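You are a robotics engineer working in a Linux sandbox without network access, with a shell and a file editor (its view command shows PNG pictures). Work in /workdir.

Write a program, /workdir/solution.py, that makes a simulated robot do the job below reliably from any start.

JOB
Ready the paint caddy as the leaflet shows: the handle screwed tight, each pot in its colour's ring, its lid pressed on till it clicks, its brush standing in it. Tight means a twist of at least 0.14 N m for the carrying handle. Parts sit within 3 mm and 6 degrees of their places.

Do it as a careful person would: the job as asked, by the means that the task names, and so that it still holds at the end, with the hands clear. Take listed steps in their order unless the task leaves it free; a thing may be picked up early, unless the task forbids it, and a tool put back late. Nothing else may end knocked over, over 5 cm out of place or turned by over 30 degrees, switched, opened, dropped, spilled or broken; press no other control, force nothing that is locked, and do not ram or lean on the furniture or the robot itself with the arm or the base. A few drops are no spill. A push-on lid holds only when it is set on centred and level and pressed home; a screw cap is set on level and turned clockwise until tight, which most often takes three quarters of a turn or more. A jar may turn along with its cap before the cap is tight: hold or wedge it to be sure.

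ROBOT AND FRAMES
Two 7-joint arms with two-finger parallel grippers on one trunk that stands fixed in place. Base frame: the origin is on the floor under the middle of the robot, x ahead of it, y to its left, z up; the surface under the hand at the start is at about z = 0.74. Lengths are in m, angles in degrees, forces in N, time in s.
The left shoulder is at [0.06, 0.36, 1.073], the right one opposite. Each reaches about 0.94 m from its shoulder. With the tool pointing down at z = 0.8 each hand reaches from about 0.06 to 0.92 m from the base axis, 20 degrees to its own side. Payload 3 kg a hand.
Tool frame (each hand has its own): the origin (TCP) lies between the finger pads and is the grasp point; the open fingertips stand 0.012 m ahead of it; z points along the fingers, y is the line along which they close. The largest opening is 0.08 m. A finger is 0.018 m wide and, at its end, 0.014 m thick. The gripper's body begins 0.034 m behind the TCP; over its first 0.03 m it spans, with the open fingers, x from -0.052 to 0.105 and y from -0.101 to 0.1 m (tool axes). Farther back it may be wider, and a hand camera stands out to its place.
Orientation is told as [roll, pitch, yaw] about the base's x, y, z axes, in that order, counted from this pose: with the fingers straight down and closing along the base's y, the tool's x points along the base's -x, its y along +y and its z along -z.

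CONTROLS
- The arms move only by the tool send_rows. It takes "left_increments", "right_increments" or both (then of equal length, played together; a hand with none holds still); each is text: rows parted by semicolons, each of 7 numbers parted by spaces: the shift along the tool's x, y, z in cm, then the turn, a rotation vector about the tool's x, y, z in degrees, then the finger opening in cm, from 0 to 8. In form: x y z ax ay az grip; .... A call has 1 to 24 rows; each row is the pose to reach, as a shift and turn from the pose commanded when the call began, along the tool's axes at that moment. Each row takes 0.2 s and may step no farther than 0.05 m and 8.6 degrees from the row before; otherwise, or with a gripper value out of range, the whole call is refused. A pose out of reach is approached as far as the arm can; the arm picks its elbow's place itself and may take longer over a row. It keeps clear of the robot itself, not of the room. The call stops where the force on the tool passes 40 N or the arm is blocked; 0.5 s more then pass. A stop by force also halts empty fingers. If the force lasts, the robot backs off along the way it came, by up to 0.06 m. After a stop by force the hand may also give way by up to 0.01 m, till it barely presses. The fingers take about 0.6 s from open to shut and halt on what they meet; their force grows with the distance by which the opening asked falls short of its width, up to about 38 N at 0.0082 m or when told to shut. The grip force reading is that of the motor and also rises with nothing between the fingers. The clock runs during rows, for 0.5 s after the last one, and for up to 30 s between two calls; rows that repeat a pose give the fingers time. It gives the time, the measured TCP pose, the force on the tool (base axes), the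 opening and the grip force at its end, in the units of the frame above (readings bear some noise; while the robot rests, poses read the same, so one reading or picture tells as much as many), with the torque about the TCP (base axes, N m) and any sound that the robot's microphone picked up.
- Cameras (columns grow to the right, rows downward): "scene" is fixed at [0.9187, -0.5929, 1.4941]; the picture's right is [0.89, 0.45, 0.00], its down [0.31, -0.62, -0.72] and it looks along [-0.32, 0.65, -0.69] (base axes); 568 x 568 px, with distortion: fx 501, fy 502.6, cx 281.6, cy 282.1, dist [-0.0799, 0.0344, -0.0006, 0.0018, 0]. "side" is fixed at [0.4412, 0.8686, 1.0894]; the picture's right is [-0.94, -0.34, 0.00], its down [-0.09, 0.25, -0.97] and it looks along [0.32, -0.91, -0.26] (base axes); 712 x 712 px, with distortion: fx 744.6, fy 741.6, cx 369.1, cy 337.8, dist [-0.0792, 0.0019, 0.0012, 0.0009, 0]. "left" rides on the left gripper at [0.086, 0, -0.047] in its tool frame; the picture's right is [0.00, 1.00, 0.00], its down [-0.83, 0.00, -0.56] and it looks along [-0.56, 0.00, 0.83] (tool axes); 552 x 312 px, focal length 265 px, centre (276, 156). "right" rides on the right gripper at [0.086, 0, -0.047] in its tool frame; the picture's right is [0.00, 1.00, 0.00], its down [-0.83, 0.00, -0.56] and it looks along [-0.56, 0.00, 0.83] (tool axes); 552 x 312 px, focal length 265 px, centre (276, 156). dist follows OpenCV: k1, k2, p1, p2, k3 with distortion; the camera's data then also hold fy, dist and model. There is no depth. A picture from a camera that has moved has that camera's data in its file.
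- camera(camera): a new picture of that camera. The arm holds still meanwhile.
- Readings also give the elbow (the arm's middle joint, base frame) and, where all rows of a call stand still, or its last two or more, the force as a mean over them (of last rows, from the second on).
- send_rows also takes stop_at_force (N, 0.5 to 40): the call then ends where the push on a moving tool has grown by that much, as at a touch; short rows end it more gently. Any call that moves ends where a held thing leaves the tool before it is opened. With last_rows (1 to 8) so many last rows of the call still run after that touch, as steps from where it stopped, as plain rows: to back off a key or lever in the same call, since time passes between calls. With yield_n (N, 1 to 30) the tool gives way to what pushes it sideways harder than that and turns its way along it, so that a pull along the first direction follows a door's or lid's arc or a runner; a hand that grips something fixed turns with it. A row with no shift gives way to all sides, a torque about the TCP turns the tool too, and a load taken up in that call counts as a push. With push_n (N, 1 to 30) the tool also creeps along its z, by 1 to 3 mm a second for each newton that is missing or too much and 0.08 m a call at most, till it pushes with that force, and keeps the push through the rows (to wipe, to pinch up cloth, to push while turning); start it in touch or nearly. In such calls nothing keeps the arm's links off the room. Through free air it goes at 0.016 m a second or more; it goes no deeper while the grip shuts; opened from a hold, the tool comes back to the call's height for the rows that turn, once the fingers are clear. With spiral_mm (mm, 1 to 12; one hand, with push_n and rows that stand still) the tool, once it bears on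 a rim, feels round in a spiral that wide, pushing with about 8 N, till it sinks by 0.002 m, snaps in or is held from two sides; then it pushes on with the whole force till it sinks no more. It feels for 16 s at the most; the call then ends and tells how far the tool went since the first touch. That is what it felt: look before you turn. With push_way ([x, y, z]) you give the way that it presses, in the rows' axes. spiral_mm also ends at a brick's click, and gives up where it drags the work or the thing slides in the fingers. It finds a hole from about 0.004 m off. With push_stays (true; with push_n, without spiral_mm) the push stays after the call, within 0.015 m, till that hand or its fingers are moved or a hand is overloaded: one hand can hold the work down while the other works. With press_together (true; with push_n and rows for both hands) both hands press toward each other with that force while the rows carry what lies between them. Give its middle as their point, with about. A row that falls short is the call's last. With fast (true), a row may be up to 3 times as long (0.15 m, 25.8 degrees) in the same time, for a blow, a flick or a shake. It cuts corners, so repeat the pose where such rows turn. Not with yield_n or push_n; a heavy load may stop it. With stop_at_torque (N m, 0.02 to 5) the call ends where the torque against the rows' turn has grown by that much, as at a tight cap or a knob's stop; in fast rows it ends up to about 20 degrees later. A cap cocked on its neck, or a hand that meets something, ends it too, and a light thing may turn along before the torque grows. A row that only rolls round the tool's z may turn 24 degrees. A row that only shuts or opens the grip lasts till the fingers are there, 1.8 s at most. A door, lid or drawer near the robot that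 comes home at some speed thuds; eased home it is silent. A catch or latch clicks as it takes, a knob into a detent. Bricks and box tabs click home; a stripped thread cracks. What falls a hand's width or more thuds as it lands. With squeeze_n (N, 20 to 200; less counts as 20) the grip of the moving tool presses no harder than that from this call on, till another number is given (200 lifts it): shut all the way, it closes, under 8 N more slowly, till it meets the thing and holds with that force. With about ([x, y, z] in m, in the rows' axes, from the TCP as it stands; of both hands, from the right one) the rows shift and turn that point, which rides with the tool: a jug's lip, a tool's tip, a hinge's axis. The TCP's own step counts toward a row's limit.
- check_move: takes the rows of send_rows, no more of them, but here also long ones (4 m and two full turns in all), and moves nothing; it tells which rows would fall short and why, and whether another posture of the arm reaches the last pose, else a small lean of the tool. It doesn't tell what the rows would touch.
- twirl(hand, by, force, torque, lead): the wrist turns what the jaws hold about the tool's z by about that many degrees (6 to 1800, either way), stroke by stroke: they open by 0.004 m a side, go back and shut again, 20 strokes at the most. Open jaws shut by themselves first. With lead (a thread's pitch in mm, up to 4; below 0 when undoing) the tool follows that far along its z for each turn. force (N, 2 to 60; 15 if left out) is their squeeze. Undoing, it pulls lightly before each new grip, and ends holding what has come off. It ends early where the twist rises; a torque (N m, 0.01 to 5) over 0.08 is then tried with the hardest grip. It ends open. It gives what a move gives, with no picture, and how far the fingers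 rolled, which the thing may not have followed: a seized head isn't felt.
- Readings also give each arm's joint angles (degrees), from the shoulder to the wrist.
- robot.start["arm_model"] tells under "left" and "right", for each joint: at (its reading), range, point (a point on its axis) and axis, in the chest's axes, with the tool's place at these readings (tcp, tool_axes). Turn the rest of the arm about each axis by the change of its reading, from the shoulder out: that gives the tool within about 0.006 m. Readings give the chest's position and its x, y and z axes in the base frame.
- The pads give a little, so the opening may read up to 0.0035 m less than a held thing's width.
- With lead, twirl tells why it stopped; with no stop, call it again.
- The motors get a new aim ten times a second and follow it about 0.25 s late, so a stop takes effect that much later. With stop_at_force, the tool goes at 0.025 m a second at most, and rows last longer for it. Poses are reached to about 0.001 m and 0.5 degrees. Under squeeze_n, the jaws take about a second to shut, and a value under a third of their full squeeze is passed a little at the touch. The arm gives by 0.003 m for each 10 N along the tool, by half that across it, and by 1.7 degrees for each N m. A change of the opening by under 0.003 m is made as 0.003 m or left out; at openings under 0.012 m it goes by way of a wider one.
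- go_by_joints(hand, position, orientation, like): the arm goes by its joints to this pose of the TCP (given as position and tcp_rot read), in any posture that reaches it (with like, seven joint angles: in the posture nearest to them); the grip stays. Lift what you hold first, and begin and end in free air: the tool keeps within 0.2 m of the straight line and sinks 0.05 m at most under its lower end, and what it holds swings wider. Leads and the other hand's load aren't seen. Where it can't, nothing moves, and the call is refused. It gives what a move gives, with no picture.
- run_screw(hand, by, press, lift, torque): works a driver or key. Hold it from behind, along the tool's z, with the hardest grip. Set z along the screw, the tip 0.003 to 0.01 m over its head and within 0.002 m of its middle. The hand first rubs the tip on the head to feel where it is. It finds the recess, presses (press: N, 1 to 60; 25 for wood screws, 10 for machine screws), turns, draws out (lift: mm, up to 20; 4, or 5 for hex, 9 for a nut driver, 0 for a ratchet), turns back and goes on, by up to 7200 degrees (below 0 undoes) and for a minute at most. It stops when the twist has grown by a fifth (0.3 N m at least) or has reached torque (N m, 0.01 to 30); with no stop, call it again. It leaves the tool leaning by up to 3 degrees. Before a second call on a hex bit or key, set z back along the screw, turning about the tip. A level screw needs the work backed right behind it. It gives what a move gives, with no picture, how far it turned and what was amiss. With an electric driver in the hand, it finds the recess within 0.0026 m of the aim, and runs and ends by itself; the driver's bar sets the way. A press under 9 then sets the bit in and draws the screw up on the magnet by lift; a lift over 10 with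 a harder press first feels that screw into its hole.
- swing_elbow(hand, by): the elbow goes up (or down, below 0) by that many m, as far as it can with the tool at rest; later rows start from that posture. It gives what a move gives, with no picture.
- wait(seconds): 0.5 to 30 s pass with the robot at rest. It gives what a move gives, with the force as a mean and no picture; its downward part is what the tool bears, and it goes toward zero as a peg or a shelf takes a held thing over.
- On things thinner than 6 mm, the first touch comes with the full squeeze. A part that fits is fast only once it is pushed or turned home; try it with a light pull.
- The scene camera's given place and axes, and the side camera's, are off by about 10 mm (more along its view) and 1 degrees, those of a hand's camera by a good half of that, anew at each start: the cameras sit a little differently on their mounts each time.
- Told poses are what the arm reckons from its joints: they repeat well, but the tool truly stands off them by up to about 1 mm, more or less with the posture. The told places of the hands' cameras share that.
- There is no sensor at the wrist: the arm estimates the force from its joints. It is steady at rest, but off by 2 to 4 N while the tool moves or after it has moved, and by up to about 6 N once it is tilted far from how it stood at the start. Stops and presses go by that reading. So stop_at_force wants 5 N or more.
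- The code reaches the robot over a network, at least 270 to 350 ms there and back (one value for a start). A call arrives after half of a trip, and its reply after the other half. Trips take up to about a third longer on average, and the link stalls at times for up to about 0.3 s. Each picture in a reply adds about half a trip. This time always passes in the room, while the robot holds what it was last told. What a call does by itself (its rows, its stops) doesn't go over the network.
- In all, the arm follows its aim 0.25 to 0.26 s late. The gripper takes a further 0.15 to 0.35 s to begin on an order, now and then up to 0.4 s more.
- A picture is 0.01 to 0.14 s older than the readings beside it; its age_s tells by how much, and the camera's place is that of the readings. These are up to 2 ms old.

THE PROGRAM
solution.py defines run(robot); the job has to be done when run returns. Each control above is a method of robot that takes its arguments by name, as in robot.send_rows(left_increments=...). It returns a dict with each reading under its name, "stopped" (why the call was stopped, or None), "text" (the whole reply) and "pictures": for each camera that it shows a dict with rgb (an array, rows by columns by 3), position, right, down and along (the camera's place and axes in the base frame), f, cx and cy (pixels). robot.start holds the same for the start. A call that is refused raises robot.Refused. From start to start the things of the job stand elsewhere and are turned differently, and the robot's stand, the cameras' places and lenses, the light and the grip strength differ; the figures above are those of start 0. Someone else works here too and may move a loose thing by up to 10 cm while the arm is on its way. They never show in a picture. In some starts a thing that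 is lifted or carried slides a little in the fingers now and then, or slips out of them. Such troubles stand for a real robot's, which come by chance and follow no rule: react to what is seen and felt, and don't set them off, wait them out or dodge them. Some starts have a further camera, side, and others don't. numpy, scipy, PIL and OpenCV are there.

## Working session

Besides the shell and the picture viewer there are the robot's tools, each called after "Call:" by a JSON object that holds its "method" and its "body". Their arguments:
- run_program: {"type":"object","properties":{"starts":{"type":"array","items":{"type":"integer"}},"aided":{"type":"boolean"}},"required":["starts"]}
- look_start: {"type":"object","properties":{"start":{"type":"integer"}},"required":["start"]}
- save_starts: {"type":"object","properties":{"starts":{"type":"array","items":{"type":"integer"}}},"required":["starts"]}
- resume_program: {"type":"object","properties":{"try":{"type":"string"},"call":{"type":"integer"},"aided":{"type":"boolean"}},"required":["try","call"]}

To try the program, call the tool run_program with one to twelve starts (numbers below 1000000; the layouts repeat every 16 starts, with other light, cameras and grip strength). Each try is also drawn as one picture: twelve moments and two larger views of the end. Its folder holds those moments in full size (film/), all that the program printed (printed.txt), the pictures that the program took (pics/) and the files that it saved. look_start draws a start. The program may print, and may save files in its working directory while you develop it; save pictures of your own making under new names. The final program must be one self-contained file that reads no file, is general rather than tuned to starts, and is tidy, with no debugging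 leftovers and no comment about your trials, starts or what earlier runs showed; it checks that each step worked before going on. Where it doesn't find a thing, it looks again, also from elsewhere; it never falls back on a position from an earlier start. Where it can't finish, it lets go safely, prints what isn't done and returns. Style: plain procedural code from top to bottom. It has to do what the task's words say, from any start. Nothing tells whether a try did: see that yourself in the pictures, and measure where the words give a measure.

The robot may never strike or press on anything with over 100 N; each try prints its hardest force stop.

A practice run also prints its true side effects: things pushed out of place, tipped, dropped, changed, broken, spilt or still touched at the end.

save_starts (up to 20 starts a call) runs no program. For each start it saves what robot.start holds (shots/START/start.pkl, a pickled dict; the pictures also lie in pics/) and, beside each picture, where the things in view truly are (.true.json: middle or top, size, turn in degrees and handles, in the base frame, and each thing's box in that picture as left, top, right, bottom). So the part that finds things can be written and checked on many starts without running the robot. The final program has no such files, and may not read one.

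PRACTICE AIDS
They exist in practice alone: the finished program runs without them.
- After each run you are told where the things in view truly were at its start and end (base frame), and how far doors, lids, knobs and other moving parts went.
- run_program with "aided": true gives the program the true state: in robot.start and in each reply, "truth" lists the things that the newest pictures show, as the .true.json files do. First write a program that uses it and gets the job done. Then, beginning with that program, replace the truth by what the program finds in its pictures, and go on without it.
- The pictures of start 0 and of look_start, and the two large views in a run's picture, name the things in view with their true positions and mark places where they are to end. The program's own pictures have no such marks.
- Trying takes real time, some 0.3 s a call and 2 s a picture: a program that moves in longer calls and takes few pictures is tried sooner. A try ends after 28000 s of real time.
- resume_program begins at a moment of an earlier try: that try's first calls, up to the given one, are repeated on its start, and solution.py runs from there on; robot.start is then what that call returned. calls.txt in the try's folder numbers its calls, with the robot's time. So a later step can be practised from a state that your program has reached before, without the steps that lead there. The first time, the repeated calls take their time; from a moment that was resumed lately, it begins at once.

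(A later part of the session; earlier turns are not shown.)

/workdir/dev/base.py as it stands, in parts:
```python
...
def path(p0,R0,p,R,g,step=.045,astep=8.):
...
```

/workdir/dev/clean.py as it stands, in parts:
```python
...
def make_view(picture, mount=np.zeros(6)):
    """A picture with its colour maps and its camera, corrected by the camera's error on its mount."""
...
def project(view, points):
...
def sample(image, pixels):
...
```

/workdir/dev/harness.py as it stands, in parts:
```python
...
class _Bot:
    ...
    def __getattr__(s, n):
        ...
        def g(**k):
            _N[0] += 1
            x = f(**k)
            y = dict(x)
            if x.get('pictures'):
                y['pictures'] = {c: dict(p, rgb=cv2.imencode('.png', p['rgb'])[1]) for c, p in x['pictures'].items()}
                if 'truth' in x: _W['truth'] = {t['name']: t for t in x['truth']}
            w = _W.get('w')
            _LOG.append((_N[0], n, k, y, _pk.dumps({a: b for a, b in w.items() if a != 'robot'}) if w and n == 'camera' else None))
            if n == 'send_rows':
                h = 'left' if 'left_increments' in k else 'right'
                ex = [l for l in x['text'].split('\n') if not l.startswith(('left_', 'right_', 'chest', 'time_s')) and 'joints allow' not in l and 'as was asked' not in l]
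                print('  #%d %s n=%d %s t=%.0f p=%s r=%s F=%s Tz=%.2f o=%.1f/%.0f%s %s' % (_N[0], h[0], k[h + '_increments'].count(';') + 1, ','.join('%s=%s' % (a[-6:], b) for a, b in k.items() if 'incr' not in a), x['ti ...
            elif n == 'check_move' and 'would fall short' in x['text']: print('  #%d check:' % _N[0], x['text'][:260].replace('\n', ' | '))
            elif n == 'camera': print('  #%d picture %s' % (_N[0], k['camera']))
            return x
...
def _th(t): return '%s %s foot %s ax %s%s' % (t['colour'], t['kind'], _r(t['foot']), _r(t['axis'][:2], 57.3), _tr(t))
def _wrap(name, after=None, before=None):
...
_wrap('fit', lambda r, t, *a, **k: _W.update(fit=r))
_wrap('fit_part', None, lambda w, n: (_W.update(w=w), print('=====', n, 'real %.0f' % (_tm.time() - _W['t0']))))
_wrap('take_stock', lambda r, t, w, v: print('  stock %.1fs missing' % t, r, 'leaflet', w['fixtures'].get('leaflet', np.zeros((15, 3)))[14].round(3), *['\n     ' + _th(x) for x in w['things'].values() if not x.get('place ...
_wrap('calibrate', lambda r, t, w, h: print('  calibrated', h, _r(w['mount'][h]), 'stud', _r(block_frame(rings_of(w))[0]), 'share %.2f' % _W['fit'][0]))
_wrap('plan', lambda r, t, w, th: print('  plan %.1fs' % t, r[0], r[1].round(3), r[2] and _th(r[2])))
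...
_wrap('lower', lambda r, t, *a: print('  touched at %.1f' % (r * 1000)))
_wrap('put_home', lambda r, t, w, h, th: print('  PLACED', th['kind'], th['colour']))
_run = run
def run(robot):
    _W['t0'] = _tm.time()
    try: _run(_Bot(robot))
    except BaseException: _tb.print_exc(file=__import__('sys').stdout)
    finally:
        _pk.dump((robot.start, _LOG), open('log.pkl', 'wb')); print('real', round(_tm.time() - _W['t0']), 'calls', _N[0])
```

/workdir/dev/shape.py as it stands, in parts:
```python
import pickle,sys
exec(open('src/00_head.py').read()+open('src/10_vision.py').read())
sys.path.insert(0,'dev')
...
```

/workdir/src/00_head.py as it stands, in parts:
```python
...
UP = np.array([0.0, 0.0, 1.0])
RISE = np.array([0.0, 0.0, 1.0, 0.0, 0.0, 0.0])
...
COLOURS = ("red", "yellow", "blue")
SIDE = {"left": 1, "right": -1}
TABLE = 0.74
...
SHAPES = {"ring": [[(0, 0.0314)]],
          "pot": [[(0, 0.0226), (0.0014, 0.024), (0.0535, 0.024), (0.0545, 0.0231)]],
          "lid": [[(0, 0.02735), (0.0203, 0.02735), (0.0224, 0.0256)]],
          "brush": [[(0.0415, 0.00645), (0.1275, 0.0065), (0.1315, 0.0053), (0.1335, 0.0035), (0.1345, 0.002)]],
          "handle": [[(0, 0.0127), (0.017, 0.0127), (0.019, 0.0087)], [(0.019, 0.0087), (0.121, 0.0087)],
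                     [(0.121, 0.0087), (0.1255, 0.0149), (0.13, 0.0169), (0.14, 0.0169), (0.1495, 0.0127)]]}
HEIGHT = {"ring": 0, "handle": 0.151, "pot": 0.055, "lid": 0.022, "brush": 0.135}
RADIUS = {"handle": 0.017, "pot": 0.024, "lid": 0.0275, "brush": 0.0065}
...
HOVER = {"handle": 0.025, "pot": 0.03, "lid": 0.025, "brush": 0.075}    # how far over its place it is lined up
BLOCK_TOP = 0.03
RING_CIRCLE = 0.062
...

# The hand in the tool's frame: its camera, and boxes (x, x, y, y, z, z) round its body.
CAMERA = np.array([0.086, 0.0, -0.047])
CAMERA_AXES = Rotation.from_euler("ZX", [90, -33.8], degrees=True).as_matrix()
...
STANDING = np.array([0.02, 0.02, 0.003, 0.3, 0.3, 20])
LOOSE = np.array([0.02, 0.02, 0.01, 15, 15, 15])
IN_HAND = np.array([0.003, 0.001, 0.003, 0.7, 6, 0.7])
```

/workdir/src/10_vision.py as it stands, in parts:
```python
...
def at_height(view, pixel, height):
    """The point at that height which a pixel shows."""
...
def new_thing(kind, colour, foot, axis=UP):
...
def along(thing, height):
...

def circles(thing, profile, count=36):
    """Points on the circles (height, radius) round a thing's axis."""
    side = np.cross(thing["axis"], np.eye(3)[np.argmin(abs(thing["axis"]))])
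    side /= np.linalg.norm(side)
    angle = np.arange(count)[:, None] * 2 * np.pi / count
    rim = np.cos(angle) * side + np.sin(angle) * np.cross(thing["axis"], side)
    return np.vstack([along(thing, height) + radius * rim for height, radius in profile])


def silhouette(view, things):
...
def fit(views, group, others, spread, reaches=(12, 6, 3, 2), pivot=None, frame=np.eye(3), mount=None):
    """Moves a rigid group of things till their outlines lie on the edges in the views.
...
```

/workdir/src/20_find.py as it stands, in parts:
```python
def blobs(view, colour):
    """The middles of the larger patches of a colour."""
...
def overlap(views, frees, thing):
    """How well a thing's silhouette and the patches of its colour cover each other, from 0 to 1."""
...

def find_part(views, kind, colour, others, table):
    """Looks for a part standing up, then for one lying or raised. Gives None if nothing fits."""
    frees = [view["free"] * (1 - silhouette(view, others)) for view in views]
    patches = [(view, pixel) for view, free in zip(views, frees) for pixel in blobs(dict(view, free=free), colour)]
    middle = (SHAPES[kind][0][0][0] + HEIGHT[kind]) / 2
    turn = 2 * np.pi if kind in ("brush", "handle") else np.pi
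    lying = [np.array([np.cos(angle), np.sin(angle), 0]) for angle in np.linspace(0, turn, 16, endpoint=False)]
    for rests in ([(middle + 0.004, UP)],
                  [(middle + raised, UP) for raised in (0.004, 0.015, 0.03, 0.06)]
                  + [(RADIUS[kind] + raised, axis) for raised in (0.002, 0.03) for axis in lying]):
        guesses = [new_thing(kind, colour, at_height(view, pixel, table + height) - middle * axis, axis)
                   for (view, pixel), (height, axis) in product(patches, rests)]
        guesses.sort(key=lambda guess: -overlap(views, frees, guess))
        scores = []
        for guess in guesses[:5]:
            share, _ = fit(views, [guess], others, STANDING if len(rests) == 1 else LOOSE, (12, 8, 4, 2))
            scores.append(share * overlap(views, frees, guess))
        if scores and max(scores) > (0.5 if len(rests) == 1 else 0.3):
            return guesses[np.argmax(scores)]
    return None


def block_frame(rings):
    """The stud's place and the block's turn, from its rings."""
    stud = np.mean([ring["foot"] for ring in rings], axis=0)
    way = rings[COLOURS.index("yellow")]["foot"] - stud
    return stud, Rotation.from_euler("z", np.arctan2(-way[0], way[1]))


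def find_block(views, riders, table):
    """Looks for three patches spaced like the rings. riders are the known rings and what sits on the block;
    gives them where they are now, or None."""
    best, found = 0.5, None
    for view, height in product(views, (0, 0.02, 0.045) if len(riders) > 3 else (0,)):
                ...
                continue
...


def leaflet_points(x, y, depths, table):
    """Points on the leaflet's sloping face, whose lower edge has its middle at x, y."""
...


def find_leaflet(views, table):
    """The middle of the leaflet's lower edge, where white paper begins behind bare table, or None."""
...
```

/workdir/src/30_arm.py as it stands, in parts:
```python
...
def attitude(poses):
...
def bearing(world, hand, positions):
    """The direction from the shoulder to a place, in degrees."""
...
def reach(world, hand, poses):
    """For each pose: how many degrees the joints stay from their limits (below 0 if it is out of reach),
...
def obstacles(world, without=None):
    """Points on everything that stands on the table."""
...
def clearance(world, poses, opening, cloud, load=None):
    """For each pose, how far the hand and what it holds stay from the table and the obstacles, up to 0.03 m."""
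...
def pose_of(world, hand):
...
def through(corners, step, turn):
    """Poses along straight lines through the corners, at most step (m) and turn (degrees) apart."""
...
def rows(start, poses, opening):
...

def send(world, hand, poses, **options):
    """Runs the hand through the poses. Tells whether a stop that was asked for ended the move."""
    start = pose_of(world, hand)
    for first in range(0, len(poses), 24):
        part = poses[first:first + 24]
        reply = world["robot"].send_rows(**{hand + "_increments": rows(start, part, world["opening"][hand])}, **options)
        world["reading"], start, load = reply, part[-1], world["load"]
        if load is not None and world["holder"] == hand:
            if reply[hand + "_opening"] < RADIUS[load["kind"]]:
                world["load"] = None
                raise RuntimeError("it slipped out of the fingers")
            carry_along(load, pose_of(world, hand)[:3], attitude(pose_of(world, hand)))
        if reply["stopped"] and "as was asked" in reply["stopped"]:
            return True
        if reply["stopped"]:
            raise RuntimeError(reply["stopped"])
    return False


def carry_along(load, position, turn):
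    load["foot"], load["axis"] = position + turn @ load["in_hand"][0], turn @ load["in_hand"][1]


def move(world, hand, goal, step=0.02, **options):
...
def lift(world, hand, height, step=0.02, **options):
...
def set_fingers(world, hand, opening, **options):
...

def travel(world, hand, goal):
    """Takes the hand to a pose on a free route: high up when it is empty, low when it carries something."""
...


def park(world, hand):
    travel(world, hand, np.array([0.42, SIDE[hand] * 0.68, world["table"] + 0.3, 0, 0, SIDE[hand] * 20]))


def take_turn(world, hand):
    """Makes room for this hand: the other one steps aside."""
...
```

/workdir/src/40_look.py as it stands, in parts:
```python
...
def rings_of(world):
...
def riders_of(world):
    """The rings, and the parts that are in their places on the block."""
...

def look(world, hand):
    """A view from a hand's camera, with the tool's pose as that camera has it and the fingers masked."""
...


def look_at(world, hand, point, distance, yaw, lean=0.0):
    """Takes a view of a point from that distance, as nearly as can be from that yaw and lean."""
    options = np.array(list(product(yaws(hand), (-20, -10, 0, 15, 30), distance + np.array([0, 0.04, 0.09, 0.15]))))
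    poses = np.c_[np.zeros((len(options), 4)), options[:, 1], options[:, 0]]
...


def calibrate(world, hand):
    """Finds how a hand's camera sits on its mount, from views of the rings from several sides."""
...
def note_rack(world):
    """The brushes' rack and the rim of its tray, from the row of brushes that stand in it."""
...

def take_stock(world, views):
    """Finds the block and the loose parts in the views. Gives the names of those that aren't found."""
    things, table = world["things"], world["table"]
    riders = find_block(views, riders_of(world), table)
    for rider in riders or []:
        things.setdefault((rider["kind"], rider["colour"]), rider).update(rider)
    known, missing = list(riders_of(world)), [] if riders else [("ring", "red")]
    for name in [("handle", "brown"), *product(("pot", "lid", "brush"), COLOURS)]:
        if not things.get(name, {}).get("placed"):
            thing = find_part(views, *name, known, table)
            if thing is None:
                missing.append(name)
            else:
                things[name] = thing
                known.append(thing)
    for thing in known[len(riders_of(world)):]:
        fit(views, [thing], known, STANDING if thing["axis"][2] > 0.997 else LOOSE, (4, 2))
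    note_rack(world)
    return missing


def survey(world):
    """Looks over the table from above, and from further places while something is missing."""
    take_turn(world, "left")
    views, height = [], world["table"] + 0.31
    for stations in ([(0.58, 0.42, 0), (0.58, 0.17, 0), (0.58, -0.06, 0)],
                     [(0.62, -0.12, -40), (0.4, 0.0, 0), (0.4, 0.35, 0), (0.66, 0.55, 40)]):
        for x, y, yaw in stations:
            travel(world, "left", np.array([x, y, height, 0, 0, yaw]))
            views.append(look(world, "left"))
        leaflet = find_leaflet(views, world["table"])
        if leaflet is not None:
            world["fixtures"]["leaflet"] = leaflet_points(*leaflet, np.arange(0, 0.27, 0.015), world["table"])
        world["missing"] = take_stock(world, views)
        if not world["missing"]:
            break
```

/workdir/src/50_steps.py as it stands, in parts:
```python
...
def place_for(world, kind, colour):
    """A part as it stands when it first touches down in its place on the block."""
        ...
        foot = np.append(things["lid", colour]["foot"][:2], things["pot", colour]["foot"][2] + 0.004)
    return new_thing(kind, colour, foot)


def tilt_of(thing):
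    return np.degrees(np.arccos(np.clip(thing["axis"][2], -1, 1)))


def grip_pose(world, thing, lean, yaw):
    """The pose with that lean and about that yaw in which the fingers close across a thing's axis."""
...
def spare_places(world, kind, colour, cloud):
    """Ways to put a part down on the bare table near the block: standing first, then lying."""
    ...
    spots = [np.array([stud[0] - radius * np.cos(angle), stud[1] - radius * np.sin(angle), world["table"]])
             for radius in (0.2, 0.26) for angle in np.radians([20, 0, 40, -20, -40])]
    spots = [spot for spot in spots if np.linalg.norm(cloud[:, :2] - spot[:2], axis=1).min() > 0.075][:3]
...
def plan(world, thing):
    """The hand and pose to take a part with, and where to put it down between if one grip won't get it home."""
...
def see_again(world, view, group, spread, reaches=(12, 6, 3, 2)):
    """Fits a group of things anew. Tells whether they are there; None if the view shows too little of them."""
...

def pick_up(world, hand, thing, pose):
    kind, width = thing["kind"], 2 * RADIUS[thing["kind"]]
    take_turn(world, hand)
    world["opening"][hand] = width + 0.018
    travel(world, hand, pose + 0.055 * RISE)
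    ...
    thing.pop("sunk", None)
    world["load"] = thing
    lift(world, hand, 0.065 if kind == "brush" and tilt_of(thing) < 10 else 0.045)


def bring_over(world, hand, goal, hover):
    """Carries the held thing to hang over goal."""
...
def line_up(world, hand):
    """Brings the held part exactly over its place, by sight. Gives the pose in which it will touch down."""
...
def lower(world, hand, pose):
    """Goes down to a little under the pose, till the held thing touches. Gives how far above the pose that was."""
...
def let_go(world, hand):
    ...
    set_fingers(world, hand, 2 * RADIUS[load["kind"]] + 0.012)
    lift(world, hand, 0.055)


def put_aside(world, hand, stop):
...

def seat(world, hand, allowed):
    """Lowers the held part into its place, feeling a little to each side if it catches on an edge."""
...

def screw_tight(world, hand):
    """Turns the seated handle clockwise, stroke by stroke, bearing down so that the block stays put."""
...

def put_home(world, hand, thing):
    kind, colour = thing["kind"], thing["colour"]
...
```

View /workdir/start0/pics/000_scene.png

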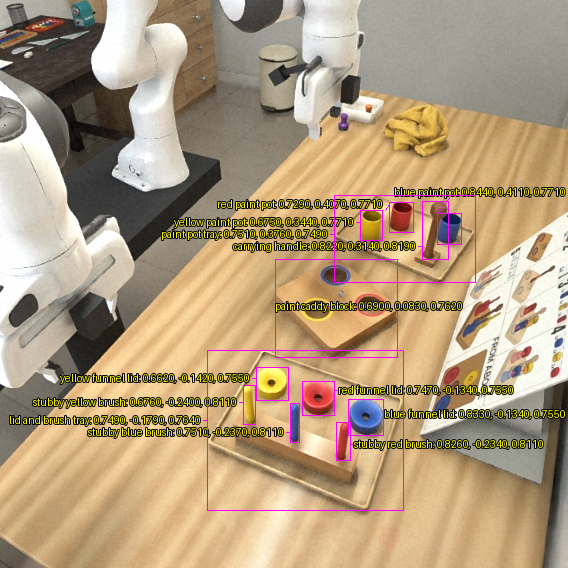

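```bash
cd /workdir && cat > dev/edge.py <<'EOF'
import sys,pickle,json,glob; sys.path.insert(0,'dev')
from clean import *
for s in range(0,16):
    st=pickle.load(open(f'shots/{s}/start.pkl','rb')); v=make_view(st['pictures']['scene'])
    xs=np.arange(0.2,1.3,0.004); ys=np.arange(-0.8,1.2,0.004)
    P=np.stack(np.meshgrid(xs,ys,indexing='ij'),-1); P=np.dstack([P,np.full(P.shape[:2],0.74)])
    im=sample(np.ascontiguousarray(st['pictures']['scene']['rgb']),project(v,P))
    if s<6: cv2.imwrite(f'/tmp/top{s}.png',im[::-1,::-1,::-1])
    f=im.astype(float)+5; gold=np.log(f[...,1]/f[...,2])+np.log(f[...,0]/f[...,1])
    out=[]
    for y in (-0.2,0.0,0.2,0.4):
        j=np.argmin(abs(ys-y)); g=gold[:,j-3:j+4].mean(1); ref=np.median(gold[60:90,j-3:j+4]); 
        i=np.argmax(np.convolve(g>0.33,np.ones(8),'valid')>=8); out.append(round(xs[i],3))
    tr=json.load(open(glob.glob(f'shots/{s}/pics/*scene*.true.json')[0]))
    tr=tr if isinstance(tr,list) else tr.get('things',tr)
    b=[t for t in tr if 'block' in t['name']][0]
    print(s,out,b['centre'],st['left_position'],st['right_position'])
from mont import mont
EOF
python3 dev/edge.py; python3 -c "
import cv2,numpy as np
ims=[cv2.imread(f'/tmp/top{s}.png') for s in range(6)]
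cv2.imwrite('/tmp/m.png',np.vstack([np.hstack(ims[i:i+2]) for i in (0,2,4)]))"
```

```text
0 [np.float64(0.344), np.float64(0.348), np.float64(0.348), np.float64(0.344)] [0.69, 0.083, 0.762] [0.6071, 0.1962, 1.0846] [0.529, -0.3635, 1.0396]
1 [np.float64(0.396), np.float64(0.512), np.float64(0.292), np.float64(0.3)] [0.675, 0.139, 0.762] [0.6448, 0.2384, 1.0616] [0.6037, -0.2861, 0.9976]
2 [np.float64(0.648), np.float64(0.524), np.float64(0.22), np.float64(0.224)] [0.657, 0.212, 0.762] [0.5933, 0.316, 1.0637] [0.5575, -0.2806, 1.0668]
3 [np.float64(0.528), np.float64(0.22), np.float64(0.2), np.float64(0.236)] [0.65, 0.185, 0.762] [0.5228, 0.2063, 0.9952] [0.5368, -0.2079, 1.0964]
4 [np.float64(0.576), np.float64(0.272), np.float64(0.288), np.float64(0.288)] [0.648, 0.16, 0.762] [0.5849, 0.2021, 0.9905] [0.5324, -0.3104, 1.0343]
5 [np.float64(0.38), np.float64(0.248), np.float64(0.24), np.float64(0.24)] [0.635, 0.111, 0.762] [0.6316, 0.2185, 1.072] [0.4478, -0.2695, 0.9934]
6 [np.float64(0.5), np.float64(0.208), np.float64(0.2), np.float64(0.216)] [0.627, 0.159, 0.762] [0.5078, 0.1491, 1.0178] [0.5776, -0.2963, 0.9982]
7 [np.float64(0.352), np.float64(0.212), np.float64(0.216), np.float64(0.268)] [0.669, 0.207, 0.762] [0.5968, 0.2574, 1.0149] [0.4507, -0.7346, 0.9934]
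8 [np.float64(0.556), np.float64(0.576), np.float64(0.336), np.float64(0.356)] [0.745, 0.144, 0.762] [0.5671, 0.2108, 1.0955] [0.4511, -0.2808, 1.0369]
9 [np.float64(0.216), np.float64(0.288), np.float64(0.288), np.float64(0.288)] [0.667, 0.116, 0.762] [0.5748, 0.1682, 1.0805] [0.4391, -0.3338, 1.042]
10 [np.float64(0.356), np.float64(0.264), np.float64(0.26), np.float64(0.26)] [0.644, 0.154, 0.762] [0.5761, 0.2088, 1.0028] [0.5347, -0.3135, 1.0122]
11 [np.float64(0.232), np.float64(0.736), np.float64(0.344), np.float64(0.344)] [0.708, 0.184, 0.762] [0.5688, 0.1531, 0.9895] [0.6397, -0.2574, 1.0262]
12 [np.float64(0.472), np.float64(0.2), np.float64(0.2), np.float64(0.224)] [0.673, 0.233, 0.762] [0.588, 0.3093, 0.9961] [0.6038, -0.2497, 1.0385]
13 [np.float64(0.28), np.float64(0.224), np.float64(0.216), np.float64(0.236)] [0.616, 0.185, 0.762] [0.6191, 0.2521, 1.0426] [0.5177, -0.2061, 1.053]
14 [np.float64(0.2), np.float64(0.2), np.float64(0.232), np.float64(0.348)] [0.663, 0.127, 0.762] [0.5496, 0.1331, 1.0827] [0.4497, -0.2849, 1.0349]
15 [np.float64(0.276), np.float64(0.2), np.float64(0.2), np.float64(0.324)] [0.65, 0.088, 0.762] [0.6192, 0.1803, 1.0876] [0.4631, -0.3125, 1.0171]
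```

View /tmp/m.png

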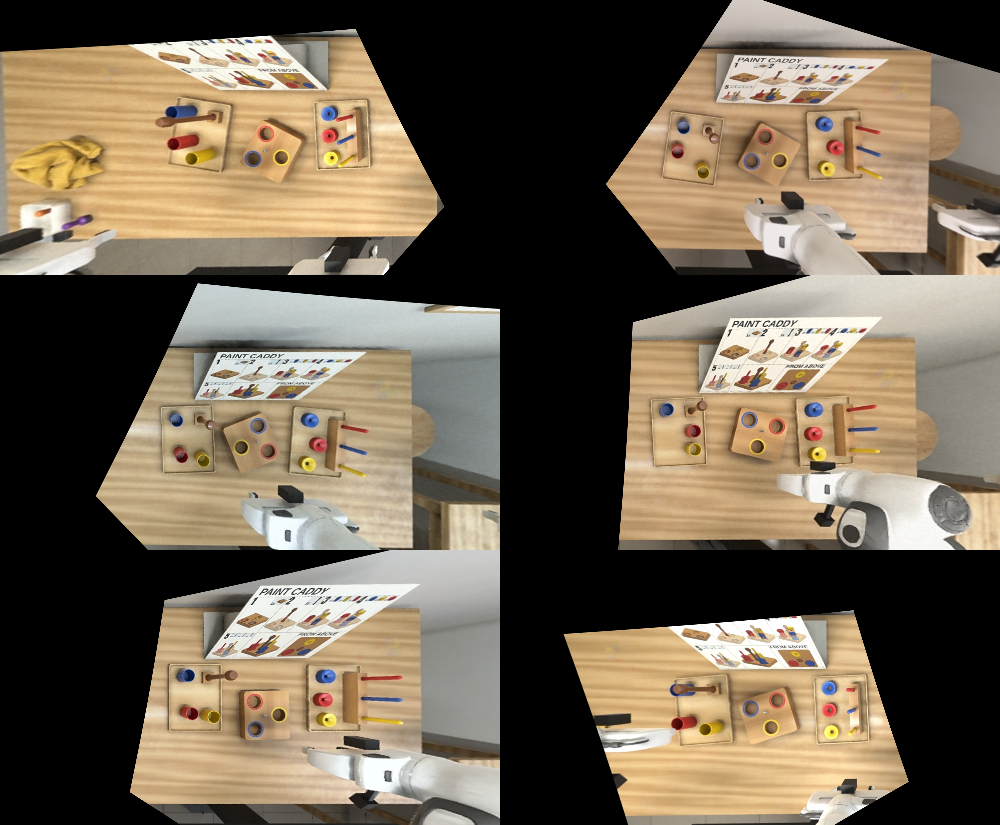

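```bash
cd /workdir && cp -r src dev/src_v1 && python3 - <<'EOF'
import re
def sub(path, old, new, count=1):
    s=open(path).read(); assert s.count(old)>=1, (path, old[:60]); open(path,'w').write(s.replace(old,new,count))
def cut(path, start, end, new):
    s=open(path).read(); i=s.index(start); j=s.index(end,i) if end else len(s); open(path,'w').write(s[:i]+new+s[j:])

# head
sub('src/00_head.py','SIDE = {"left"','PARTS = [("handle", "brown"), *product(("pot", "lid", "brush"), COLOURS)]\nSIDE = {"left"')
sub('src/00_head.py','IN_HAND = np.array','IN_PLACE = np.array([0.002, 0.002, 0.002, 1, 1, 1])\nIN_HAND = np.array')

# arm
cut('src/30_arm.py','def send(','def carry_along','''def send(world, hand, poses, **options):
    """Runs the hand through the poses. Tells whether a stop that was asked for ended the move."""
    start = pose_of(world, hand)
    for first in range(0, len(poses), 24):
        part = poses[first:first + 24]
        reply = world["robot"].send_rows(**{hand + "_increments": rows(start, part, world["opening"][hand])}, **options)
        world["reading"], start, load, stop = reply, part[-1], world["load"], reply["stopped"] or ""
        world["clicks"] += "snap" in reply["text"] or "click" in reply["text"]
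        if load is not None:
            carry_along(load, pose_of(world, hand)[:3], attitude(pose_of(world, hand)))
            if "left the tool" in stop or reply[hand + "_opening"] < RADIUS[load["kind"]]:
                world["load"] = None
                raise RuntimeError("it slipped out of the fingers")
        if "asked" in stop:
            return True
        if stop:
            raise RuntimeError(stop)
    return False


''')
cut('src/30_arm.py','def travel(','def park','''def ways_out(world, hand, end, level):
    """Ways from a pose into the open, straight up and then on at a slant, and their costs. Ending under level costs more."""
    angles = np.radians(bearing(world, hand, end) + np.array([180, 120, -120, 60, -60]))
    shifts = [(0, 0)] + [(size * np.cos(angle), size * np.sin(angle)) for size in (0.07, 0.15) for angle in angles]
    ways = np.array([[end, end + first * RISE, end + [*shift, first + second, 0, 0, 0]]
                     for first, second, shift in product((0, 0.02, 0.05, 0.09, 0.14), (0, 0.05, 0.12), shifts)])
    lengths = np.linalg.norm(np.diff(ways[..., :3], axis=1), axis=2) @ [1, 1.3]
    beyond = (reach(world, hand, ways[:, 1:].reshape(-1, 6))[0] < 0).reshape(-1, 2).sum(1)
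    return ways, lengths + 5 * np.maximum(level - ways[:, 2, 2], 0) + 0.3 * beyond


def find_route(world, hand, start, goal, room):
    """The corners of a short route that keeps that much room, or None. An empty hand goes high, a loaded one low."""
    load, ends = world["load"], np.array([start, goal])
    cloud, opening = obstacles(world, load), max(world["reading"][hand + "_opening"], world["opening"][hand])
    end_gaps, level = clearance(world, ends, opening, cloud, load), 0 if load else world["table"] + 0.22
    (outs, out_costs), (ins, in_costs) = ways_out(world, hand, start, level), ways_out(world, hand, goal, level)
    costs = out_costs[:, None] + in_costs + 0.5 * np.linalg.norm(outs[:, None, 2, :3] - ins[:, 2, :3], axis=2)
    for _ in range(300):
        first, last = np.unravel_index(np.argmin(costs), costs.shape)
        if costs[first, last] == np.inf:
            break
        corners = np.vstack([outs[first], ins[last][::-1]])
        for leg, ruled_out in ((corners[:3], np.s_[first]), (corners[3:], np.s_[:, last]), (corners[2:4], np.s_[first, last])):
            poses = through(leg, 0.012, 5)
            away = np.linalg.norm((poses[:, None] - ends)[..., [0, 1, 5]] * [1, 1, 0.002], axis=2)
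            needed = np.minimum(room, (end_gaps + 0.15 * away).min(1)) - 0.002
            if (clearance(world, poses, opening, cloud, load) < needed).any():
                costs[ruled_out] = np.inf
                break
        else:
            trial = {hand + "_increments": rows(start, through(corners, 0.25, 40), opening)}
            if "would fall short" not in world["robot"].check_move(**trial)["text"]:
                return corners
            costs[first, last] = np.inf
            costs += 0.1 * (np.linalg.norm(outs[:, None, 2] - corners[2], axis=2) < 0.06)
            costs += 0.1 * (np.linalg.norm(ins[:, 2] - corners[3], axis=1) < 0.06)
            world["refusals"] += 1
            if world["refusals"] % 8 == 0:
                break
        costs[first] += 0.015
        costs[:, last] += 0.015
    return None


def travel(world, hand, goal):
    """Takes the hand to a pose on a free route."""
    for room in (0.018, 0.01, 0.005):
        corners = find_route(world, hand, pose_of(world, hand), goal, room)
        if corners is not None:
            send(world, hand, through(corners, 0.03 if world["load"] else 0.045, 8))
            if np.linalg.norm(pose_of(world, hand)[:3] - goal[:3]) > 0.015:
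                raise RuntimeError("the arm fell short of its aim")
            return
    raise RuntimeError("there is no free route for the hand")


''')
sub('src/30_arm.py','''    for _ in range(300):
        first, last = np.unravel_index(np.argmin(costs), costs.shape)
        if costs[first, last] == np.inf:
            break
''','''    refusals = 0
    for _ in range(300):
        first, last = np.unravel_index(np.argmin(costs), costs.shape)
        if costs[first, last] == np.inf or refusals == 8:
            break
''')
sub('src/30_arm.py','''            world["refusals"] += 1
            if world["refusals"] % 8 == 0:
                break
''','''            refusals += 1
''')

# find
cut('src/20_find.py','def find_part(','def block_frame','''def behind_leaflet(world, thing):
    x, y, z = along(thing, HEIGHT[thing["kind"]] / 2) - [*world["leaflet"], world["table"]]
    return x > 0.57 * z - 0.005 and abs(y) < 0.4


def find_part(world, views, kind, colour, others, expected):
    """Looks for a part where it is expected or standing up, then for one lying or raised. Gives None if nothing fits."""
    frees = [view["free"] * (1 - silhouette(view, others)) for view in views]
    patches = [(view, pixel) for view, free in zip(views, frees) for pixel in blobs(dict(view, free=free), colour)]
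    middle = (SHAPES[kind][0][0][0] + HEIGHT[kind]) / 2
    turn = 2 * np.pi if kind in ("brush", "handle") else np.pi
    lying = [np.array([np.cos(angle), np.sin(angle), 0]) for angle in np.linspace(0, turn, 16, endpoint=False)]
    standing = [(middle + 0.004, UP)]
    fallen = ([(middle + raised, UP) for raised in (0.004, 0.015, 0.03, 0.06)]
              + [(RADIUS[kind] + raised, axis) for raised in (0.002, 0.03) for axis in lying])
    best, found = 0.3, None
    for rests, spread in ((standing, STANDING), (fallen, LOOSE)):
        guesses = [new_thing(kind, colour, at_height(view, pixel, world["table"] + height) - middle * axis, axis)
                   for (view, pixel), (height, axis) in product(patches, rests)]
        guesses = [guess for guess in guesses if not behind_leaflet(world, guess)]
        guesses.sort(key=lambda guess: -overlap(views, frees, guess))
        for guess in guesses[:5] + [dict(thing) for thing in expected]:
            share, _ = fit(views, [guess], others, spread, (12, 8, 4, 2))
            score = share * overlap(views, frees, guess)
            if score > best and not behind_leaflet(world, guess):
                best, found = score, guess
        if best > 0.6:
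            break
    return found


''')
cut('src/20_find.py','def find_block(','def leaflet_points','''def block_guesses(view, riders, table):
    """Rings and riders moved to wherever three patches are spaced like the rings."""
    guesses = []
    for height in (0, 0.02, 0.045) if len(riders) > 4 else (0,):
        places = [[at_height(view, pixel, table + BLOCK_TOP + height) for pixel in blobs(view, c)] for c in COLOURS]
        for trio in map(np.array, product(*places)):
            sides = np.linalg.norm(trio - np.roll(trio, 1, 0), axis=1)
            if max(abs(sides - RING_CIRCLE * 3 ** 0.5)) > 0.016:
                continue
            stud = np.append(trio.mean(0)[:2], table + BLOCK_TOP)
            spokes = (trio - stud) @ [1, 1j, 0]
            thirds = np.exp(2j * np.pi / 3 * np.arange(3) * np.sign(np.angle(spokes[1] / spokes[0])))
            spokes = RING_CIRCLE * thirds * np.exp(1j * np.angle((spokes / thirds).sum()))
            group = [new_thing("ring", c, stud + [s.real, s.imag, 0]) for c, s in zip(COLOURS, spokes)]
            for rider in riders[3:]:
                old_stud, old_turn = block_frame(riders[:3])
                turn = block_frame(group[:3])[1] * old_turn.inv()
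                group.append(dict(rider, foot=stud + turn.apply(rider["foot"] - old_stud)))
            guesses.append(group)
    return guesses


def find_block(world, views, riders):
    """The rings and the riders (what sits on the block) where they are now, or None."""
    spread = STANDING * [1, 1, 0.1 if world["calibrated"] else 3, 0.2, 0.2, 1]
    best, found = 0.5, None
    for view in views:
        for group in block_guesses(view, riders, world["table"]) + [[dict(rider) for rider in riders]] * bool(riders):
            share, count = fit([view], group, group, spread, (12, 8, 4, 2))
            if share * min(1, count / 100) > best:
                best, found = share * min(1, count / 100), group
    return found


''')
sub('src/20_find.py','0.1 if world["calibrated"] else 3','0.1 if "left" in world["calibrated"] else 3')

# look
cut('src/40_look.py','def take_stock(',None,'''def take_stock(world, views):
    """Finds the leaflet, the block and the loose parts in the views, and notes the names of those that aren't found."""
    things, leaflet = world["things"], find_leaflet(views, world["table"])
    if leaflet is not None:
        world["leaflet"] = leaflet
        world["fixtures"]["leaflet"] = leaflet_points(*leaflet, np.arange(0, 0.27, 0.015), world["table"])
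    riders = find_block(world, views, riders_of(world))
    for rider in riders or []:
        things.setdefault((rider["kind"], rider["colour"]), rider).update(rider)
    world["missing"], known = [] if riders else ["block"], riders_of(world)
    for name in PARTS:
        if not is_placed(world, name):
            expected = [things[name]] * (name in things) + ([place_for(world, *name)] if is_due(world, name) else [])
            thing = find_part(world, views, *name, known, expected)
            if thing is None:
                world["missing"].append(name)
            else:
                things[name] = thing
                known.append(thing)
    for thing in known[len(riders_of(world)):]:
        fit(views, [thing], known, STANDING if tilt_of(thing) < 4 else LOOSE, (4, 2))
    note_rack(world)


def survey(world, name=None):
    """Looks over the table from above, and from further places while something is missing.
    The part of that name is also looked at closely if it doesn't plainly stand on the table or a tray."""
    take_turn(world, "left")
    views = []
    for stations in STATIONS:
        for x, y, yaw in stations:
            travel(world, "left", np.array([x, y, world["table"] + 0.31, 0, 0, yaw]))
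            views.append(look(world, "left"))
        take_stock(world, views)
        thing = world["things"].get(name)
        if thing and (name in world["missing"] or tilt_of(thing) > 4 or thing["foot"][2] > world["table"] + 0.008):
            views += look_round(world, along(thing, HEIGHT[thing["kind"]] / 2))
            take_stock(world, views)
        if not world["missing"]:
            break
    if "block" in world["missing"]:
        raise RuntimeError("the block can't be found")
    if name in world["missing"]:
        raise RuntimeError("it can't be found")
    world["stale"] = False


def set_up(world):
    """Finds the block and calibrates the hand cameras on it."""
    for hand in ("right", "left", "left", "left"):
        if hand not in world["calibrated"]:
            try:
                if world["stale"]:
                    survey(world)
                calibrate(world, hand)
            except Exception as trouble:
                set_back(world, f"{hand} camera", trouble)
    world["stale"] = True
''')
sub('src/40_look.py','''def look(world, hand):''','''def is_placed(world, name):
    return world["things"].get(name, {}).get("placed", False)


def is_due(world, name):
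    """Whether what a part goes on is there."""
    kind, colour = name
    if kind in ("handle", "pot"):
        return bool(rings_of(world))
    return is_placed(world, ("pot" if kind == "lid" else "lid", colour))


def look(world, hand):''')
sub('src/40_look.py','np.array([0, 0.04, 0.09, 0.15])','np.array([0, 0.04, 0.09, 0.15, 0.24])')
sub('src/40_look.py','''def calibrate(''','''def look_round(world, point):
    """Two slanting views of a point, from either side."""
    facing = bearing(world, "left", point)
    return [look_at(world, "left", point, 0.22, facing + yaw, -10) for yaw in (55, -55)]


def calibrate(''')
sub('src/00_head.py','''
# The hand in the tool''','''
# Where the left hand looks over the table from (x, y, yaw): first, and then if something is missing.
STATIONS = [[(0.58, 0.42, 0), (0.58, 0.17, 0), (0.58, -0.06, 0)],
            [(0.6, -0.1, -50), (0.33, -0.05, 0), (0.33, 0.35, 0), (0.66, 0.55, 40), (0.72, 0.35, -110)]]

# The hand in the tool''')

# steps
sub('src/50_steps.py','''    return new_thing(kind, colour, foot)


def tilt_of(thing):
    return np.degrees(np.arccos(np.clip(thing["axis"][2], -1, 1)))
''','''    return dict(new_thing(kind, colour, foot), sunk={"pot": foot[2] + 0.02, "brush": foot[2] + 0.07}.get(kind, 0))


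def is_home(world, thing):
    """Whether a part sits on its place, pressed or screwed down or not."""
    off = thing["foot"] - place_for(world, thing["kind"], thing["colour"])["foot"]
    return np.linalg.norm(off[:2]) < 0.005 and -0.009 < off[2] < 0.005 and tilt_of(thing) < 6
''')
sub('src/10_vision.py','def circles(','''def tilt_of(thing):
    return np.degrees(np.arccos(np.clip(thing["axis"][2], -1, 1)))


def circles(''')
sub('src/50_steps.py','for radius in (0.2, 0.26) for angle in np.radians([20, 0, 40, -20, -40])','for radius in (0.21, 0.26) for angle in np.radians([15, -5, 30, -25])')
sub('src/50_steps.py','''def pick_up(world, hand, thing, pose):
    kind, width = thing["kind"], 2 * RADIUS[thing["kind"]]
    take_turn(world, hand)
''','''def take_hold(world, hand, thing, pose):
    """Comes down on a thing, after a last look from close above, and grips it."""
    kind, width = thing["kind"], 2 * RADIUS[thing["kind"]]
    take_turn(world, hand)
    if hand not in world["calibrated"]:
        calibrate(world, hand)
''')
sub('src/50_steps.py','''    world["load"] = thing
    lift(world, hand, 0.065 if kind == "brush" and tilt_of(thing) < 10 else 0.045)
''','''    world["load"] = thing
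''')
cut('src/50_steps.py','def seat(','def screw_tight','''def seat(world, hand):
    """Lowers the held part into its place, feeling a little to each side if it catches on an edge."""
    kind = world["load"]["kind"]
    for _ in range(2):
        pose = line_up(world, hand)
        for shift in (0, 1, -1, 1j, -1j, 2, -2):
            if shift:
                aside = 0.0013 * shift * np.exp(1j * np.radians(pose[5]))
                lift(world, hand, 0.004)
                move(world, hand, np.r_[pose[:2] + [aside.real, aside.imag], pose_of(world, hand)[2:]])
            if lower(world, hand, pose) < (0.012 if kind == "brush" else 0.004):
                return
        move(world, hand, pose + HOVER[kind] * RISE)
    raise RuntimeError("it doesn't go in")


def press_home(world, hand):
    """Presses the held lid down till it clicks. Tells whether it did."""
    pressed = 0
    while not world["clicks"] and pressed < 0.02 and world["reading"][hand + "_force"][2] < 30:
        depth = 0.002 if pressed else 0.006
        lift(world, hand, -depth, 0.001)
        pressed += depth
    lift(world, hand, max(pressed - 0.002, 0), 0.003)
    return world["clicks"] > 0


''')
cut('src/50_steps.py','def put_home(',None,'''def make_fast(world, hand, thing):
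    """Screws or presses the seated part home, lets go of it, and looks whether it sits as it should."""
    kind, colour = thing["kind"], thing["colour"]
    if kind == "handle":
        screw_tight(world, hand)
    else:
        if kind != "lid" or press_home(world, hand):
            world["fast"].add((kind, colour))
        let_go(world, hand)
    thing.update(place_for(world, kind, colour))
    thing["foot"][2] -= {"handle": 0.005, "lid": 0.001}.get(kind, 0)
    if (kind, colour) not in world["fast"]:
        raise RuntimeError("it isn't fast")
    if not see_again(world, look(world, hand), [thing], IN_PLACE, (8, 4, 2)) or not is_home(world, thing):
        raise RuntimeError("it doesn't sit as it should")


def work_on(world, name):
    """Takes a part a step further from wherever it is: into its place, or to where it can be taken better."""
    kind, thing = name[0], world["things"][name]
    home = is_home(world, thing)
    if home and kind == "handle" and name not in world["fast"]:
        hand, pose, _ = plan(world, thing)
        take_hold(world, hand, thing, pose)
        make_fast(world, hand, thing)
    elif not home or kind == "lid" and name not in world["fast"]:
        world["fast"].discard(name)
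        hand, pose, stop = plan(world, thing)
        take_hold(world, hand, thing, pose)
        lift(world, hand, 0.08 if kind == "brush" and tilt_of(thing) < 30 else 0.045)
        if stop is not None:
            put_aside(world, hand, stop)
            return
        bring_over(world, hand, place_for(world, *name), HOVER[kind])
        world["clicks"] = 0
        seat(world, hand)
        make_fast(world, hand, thing)
    thing["placed"] = True


def clear_hand(world):
    """Puts down what the hand holds and takes the hand up."""
    hand, load = world["holder"], world["load"]
    if load is None:
        if world["opening"][hand] == 0:
            set_fingers(world, hand, world["reading"][hand + "_opening"] + 0.012)
        lift(world, hand, 0.05 if pose_of(world, hand)[2] < world["table"] + 0.22 else 0)
        return
    for stop in spare_places(world, load["kind"], load["colour"], obstacles(world, load)):
        try:
            return put_aside(world, hand, stop)
        except RuntimeError:
            if world["load"] is None:
                return
    lift(world, hand, -0.3, stop_at_force=6)
    let_go(world, hand)


def set_back(world, subject, trouble):
    """After a trouble: frees the hand, and trusts no place till the table has been looked over again."""
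    print(f"{subject}: {trouble}")
    world["stale"] = True
    try:
        clear_hand(world)
    except Exception as further:
        print(f"freeing the hand: {further}")


def fit_part(world, name):
    """Gets one part into its place, looking over the table anew after each setback."""
    for _ in range(8):
        if is_placed(world, name) or not is_due(world, name):
            return
        try:
            if world["stale"] or name in world["missing"]:
                survey(world, name)
            work_on(world, name)
        except Exception as trouble:
            set_back(world, f"{name[1]} {name[0]}", trouble)


def check_caddy(world):
    """Looks at the caddy from two sides, and takes back the parts that are no longer seen in their places."""
    take_turn(world, "left")
    views = look_round(world, block_frame(rings_of(world))[0] + 0.05 * UP)
    riders = find_block(world, views, riders_of(world))
    if riders is None:
        raise RuntimeError("the block can't be found")
    for rider in riders:
        world["things"][rider["kind"], rider["colour"]].update(rider)
    for rider in riders[3:]:
        share, count = fit(views, [rider], riders, IN_PLACE, (6, 3, 2))
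        if count >= 20 and (share < 0.4 or not is_home(world, rider)):
            world["things"][rider["kind"], rider["colour"]]["placed"] = False
            world["stale"] = True


def run(robot):
    start = robot.start
    world = {"robot": robot, "reading": start, "arms": start["arm_model"], "chest": np.array(start["chest position"]),
             "opening": {hand: start[hand + "_opening"] for hand in SIDE}, "holder": "right", "load": None,
             "mount": {hand: np.zeros(6) for hand in SIDE}, "calibrated": set(), "clicks": 0, "fast": set(),
             "table": TABLE, "leaflet": (np.inf, 0), "things": {}, "fixtures": {}, "missing": [], "stale": True}
    set_up(world)
    farthest_first = [ring["colour"] for ring in sorted(rings_of(world), key=lambda ring: -ring["foot"][0])]
    order = [PARTS[0], *product(("pot", "lid", "brush"), farthest_first)]
    for name in order:
        fit_part(world, name)
    try:
        check_caddy(world)
    except Exception as trouble:
        set_back(world, "last look", trouble)
    for name in order:
        fit_part(world, name)
    try:
        park(world, world["holder"])
    except Exception as trouble:
        set_back(world, "parking", trouble)
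    undone = [f"the {colour} {kind}" for kind, colour in PARTS if not is_placed(world, (kind, colour))]
    print("Not done: " + ", ".join(undone) if undone else "The paint caddy is ready.")
''')
sub('src/50_steps.py','''    lift(world, hand, 0.055)
    return stops == 2
''','''    if stops == 2:
        world["fast"].add(("handle", "brown"))
    lift(world, hand, 0.055)
''')
EOF
python3 - <<'EOF'
s=open('/workdir/dev/harness.py').read()
s=s.replace("""_wrap('take_stock', lambda r, t, w, v: print('  stock %.1fs missing' % t, r, 'leaflet', w['fixtures'].get('leaflet', np.zeros((15, 3)))[14].round(3), *['\\n     ' + _th(x) for x in w['things'].values() if not x.get('placed')]))""",
"""_wrap('take_stock', lambda r, t, w, v: print('  stock %.1fs missing' % t, w['missing'], 'leaflet', np.round(w['leaflet'], 3), *['\\n  #   ' + _th(x) for x in w['things'].values() if not x.get('placed')]))
_wrap('set_up', None, lambda w: _W.update(w=w))
_wrap('set_back', None, lambda w, s, e: isinstance(e, RuntimeError) or _tb.print_exc(file=__import__('sys').stdout))
_wrap('check_caddy', lambda r, t, w: print('  checked', [n for n in PARTS if not is_placed(w, n)]))
_wrap('find_route', lambda r, t, w, h, a, b, room: (r is None or t > 1.5) and print('  route', room, r is not None, '%.1fs' % t))""")
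s=s.replace("_wrap('fit_part', None, lambda w, n: (_W.update(w=w), print('=====', n, 'real %.0f' % (_tm.time() - _W['t0']))))","_wrap('fit_part', None, lambda w, n: is_placed(w, n) or print('=====', n, 'real %.0f' % (_tm.time() - _W['t0'])))")
s=s.replace("_wrap('put_home', lambda r, t, w, h, th: print('  PLACED', th['kind'], th['colour']))\n","")
s=s.replace("and 'as was asked' not in l","and 'asked' not in l")
s=s.replace("""    try: _run(_Bot(robot))
    except BaseException: _tb.print_exc(file=__import__('sys').stdout)
    finally:
""","""    import sys, io
    out = sys.stdout; sys.stdout = open('full.txt', 'w')
    try: _run(_Bot(robot))
    except BaseException: _tb.print_exc(file=sys.stdout)
    finally:
        sys.stdout.close(); sys.stdout = out
        print(''.join(l for l in open('full.txt') if not l.startswith(('  ', '====')) or l.startswith(('  route', '  File'))), end='')
""")
open('/workdir/dev/harness.py','w').write(s)
EOF
dev/build.sh && tail -22 dev/harness.py | cut -c1-150
```

```text
1163 dev/clean.py
_wrap('fit_part', None, lambda w, n: is_placed(w, n) or print('=====', n, 'real %.0f' % (_tm.time() - _W['t0'])))
_wrap('take_stock', lambda r, t, w, v: print('  stock %.1fs missing' % t, w['missing'], 'leaflet', np.round(w['leaflet'], 3), *['\n  #   ' + _th(x) fo
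_wrap('set_up', None, lambda w: _W.update(w=w))
_wrap('set_back', None, lambda w, s, e: isinstance(e, RuntimeError) or _tb.print_exc(file=__import__('sys').stdout))
_wrap('check_caddy', lambda r, t, w: print('  checked', [n for n in PARTS if not is_placed(w, n)]))
_wrap('find_route', lambda r, t, w, h, a, b, room: (r is None or t > 1.5) and print('  route', room, r is not None, '%.1fs' % t))
_wrap('calibrate', lambda r, t, w, h: print('  calibrated', h, _r(w['mount'][h]), 'stud', _r(block_frame(rings_of(w))[0]), 'share %.2f' % _W['fit'][0]
_wrap('plan', lambda r, t, w, th: print('  plan %.1fs' % t, r[0], r[1].round(3), r[2] and _th(r[2])))
_wrap('see_again', lambda r, t, w, v, g, *a: print('  see', r, 'share %.2f n %d' % _W['fit'], _th(g[0]) if len(g) == 1 else 'stud %s yaw %.2f' % (_r(b
_wrap('see_load', lambda r, t, w, v: print('  load share %.2f n %d' % _W['fit'], 'in hand', _r(w['load']['in_hand'][0]), 'slant %.1f y %.1f' % (np.deg
_wrap('lower', lambda r, t, *a: print('  touched at %.1f' % (r * 1000)))
_run = run
def run(robot):
    _W['t0'] = _tm.time()
    import sys, io
    out = sys.stdout; sys.stdout = open('full.txt', 'w')
    try: _run(_Bot(robot))
    except BaseException: _tb.print_exc(file=sys.stdout)
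    finally:
        sys.stdout.close(); sys.stdout = out
        print(''.join(l for l in open('full.txt') if not l.startswith(('  ', '====')) or l.startswith(('  route', '  File'))), end='')
        _pk.dump((robot.start, _LOG), open('log.pkl', 'wb')); print('real', round(_tm.time() - _W['t0']), 'calls', _N[0])
```

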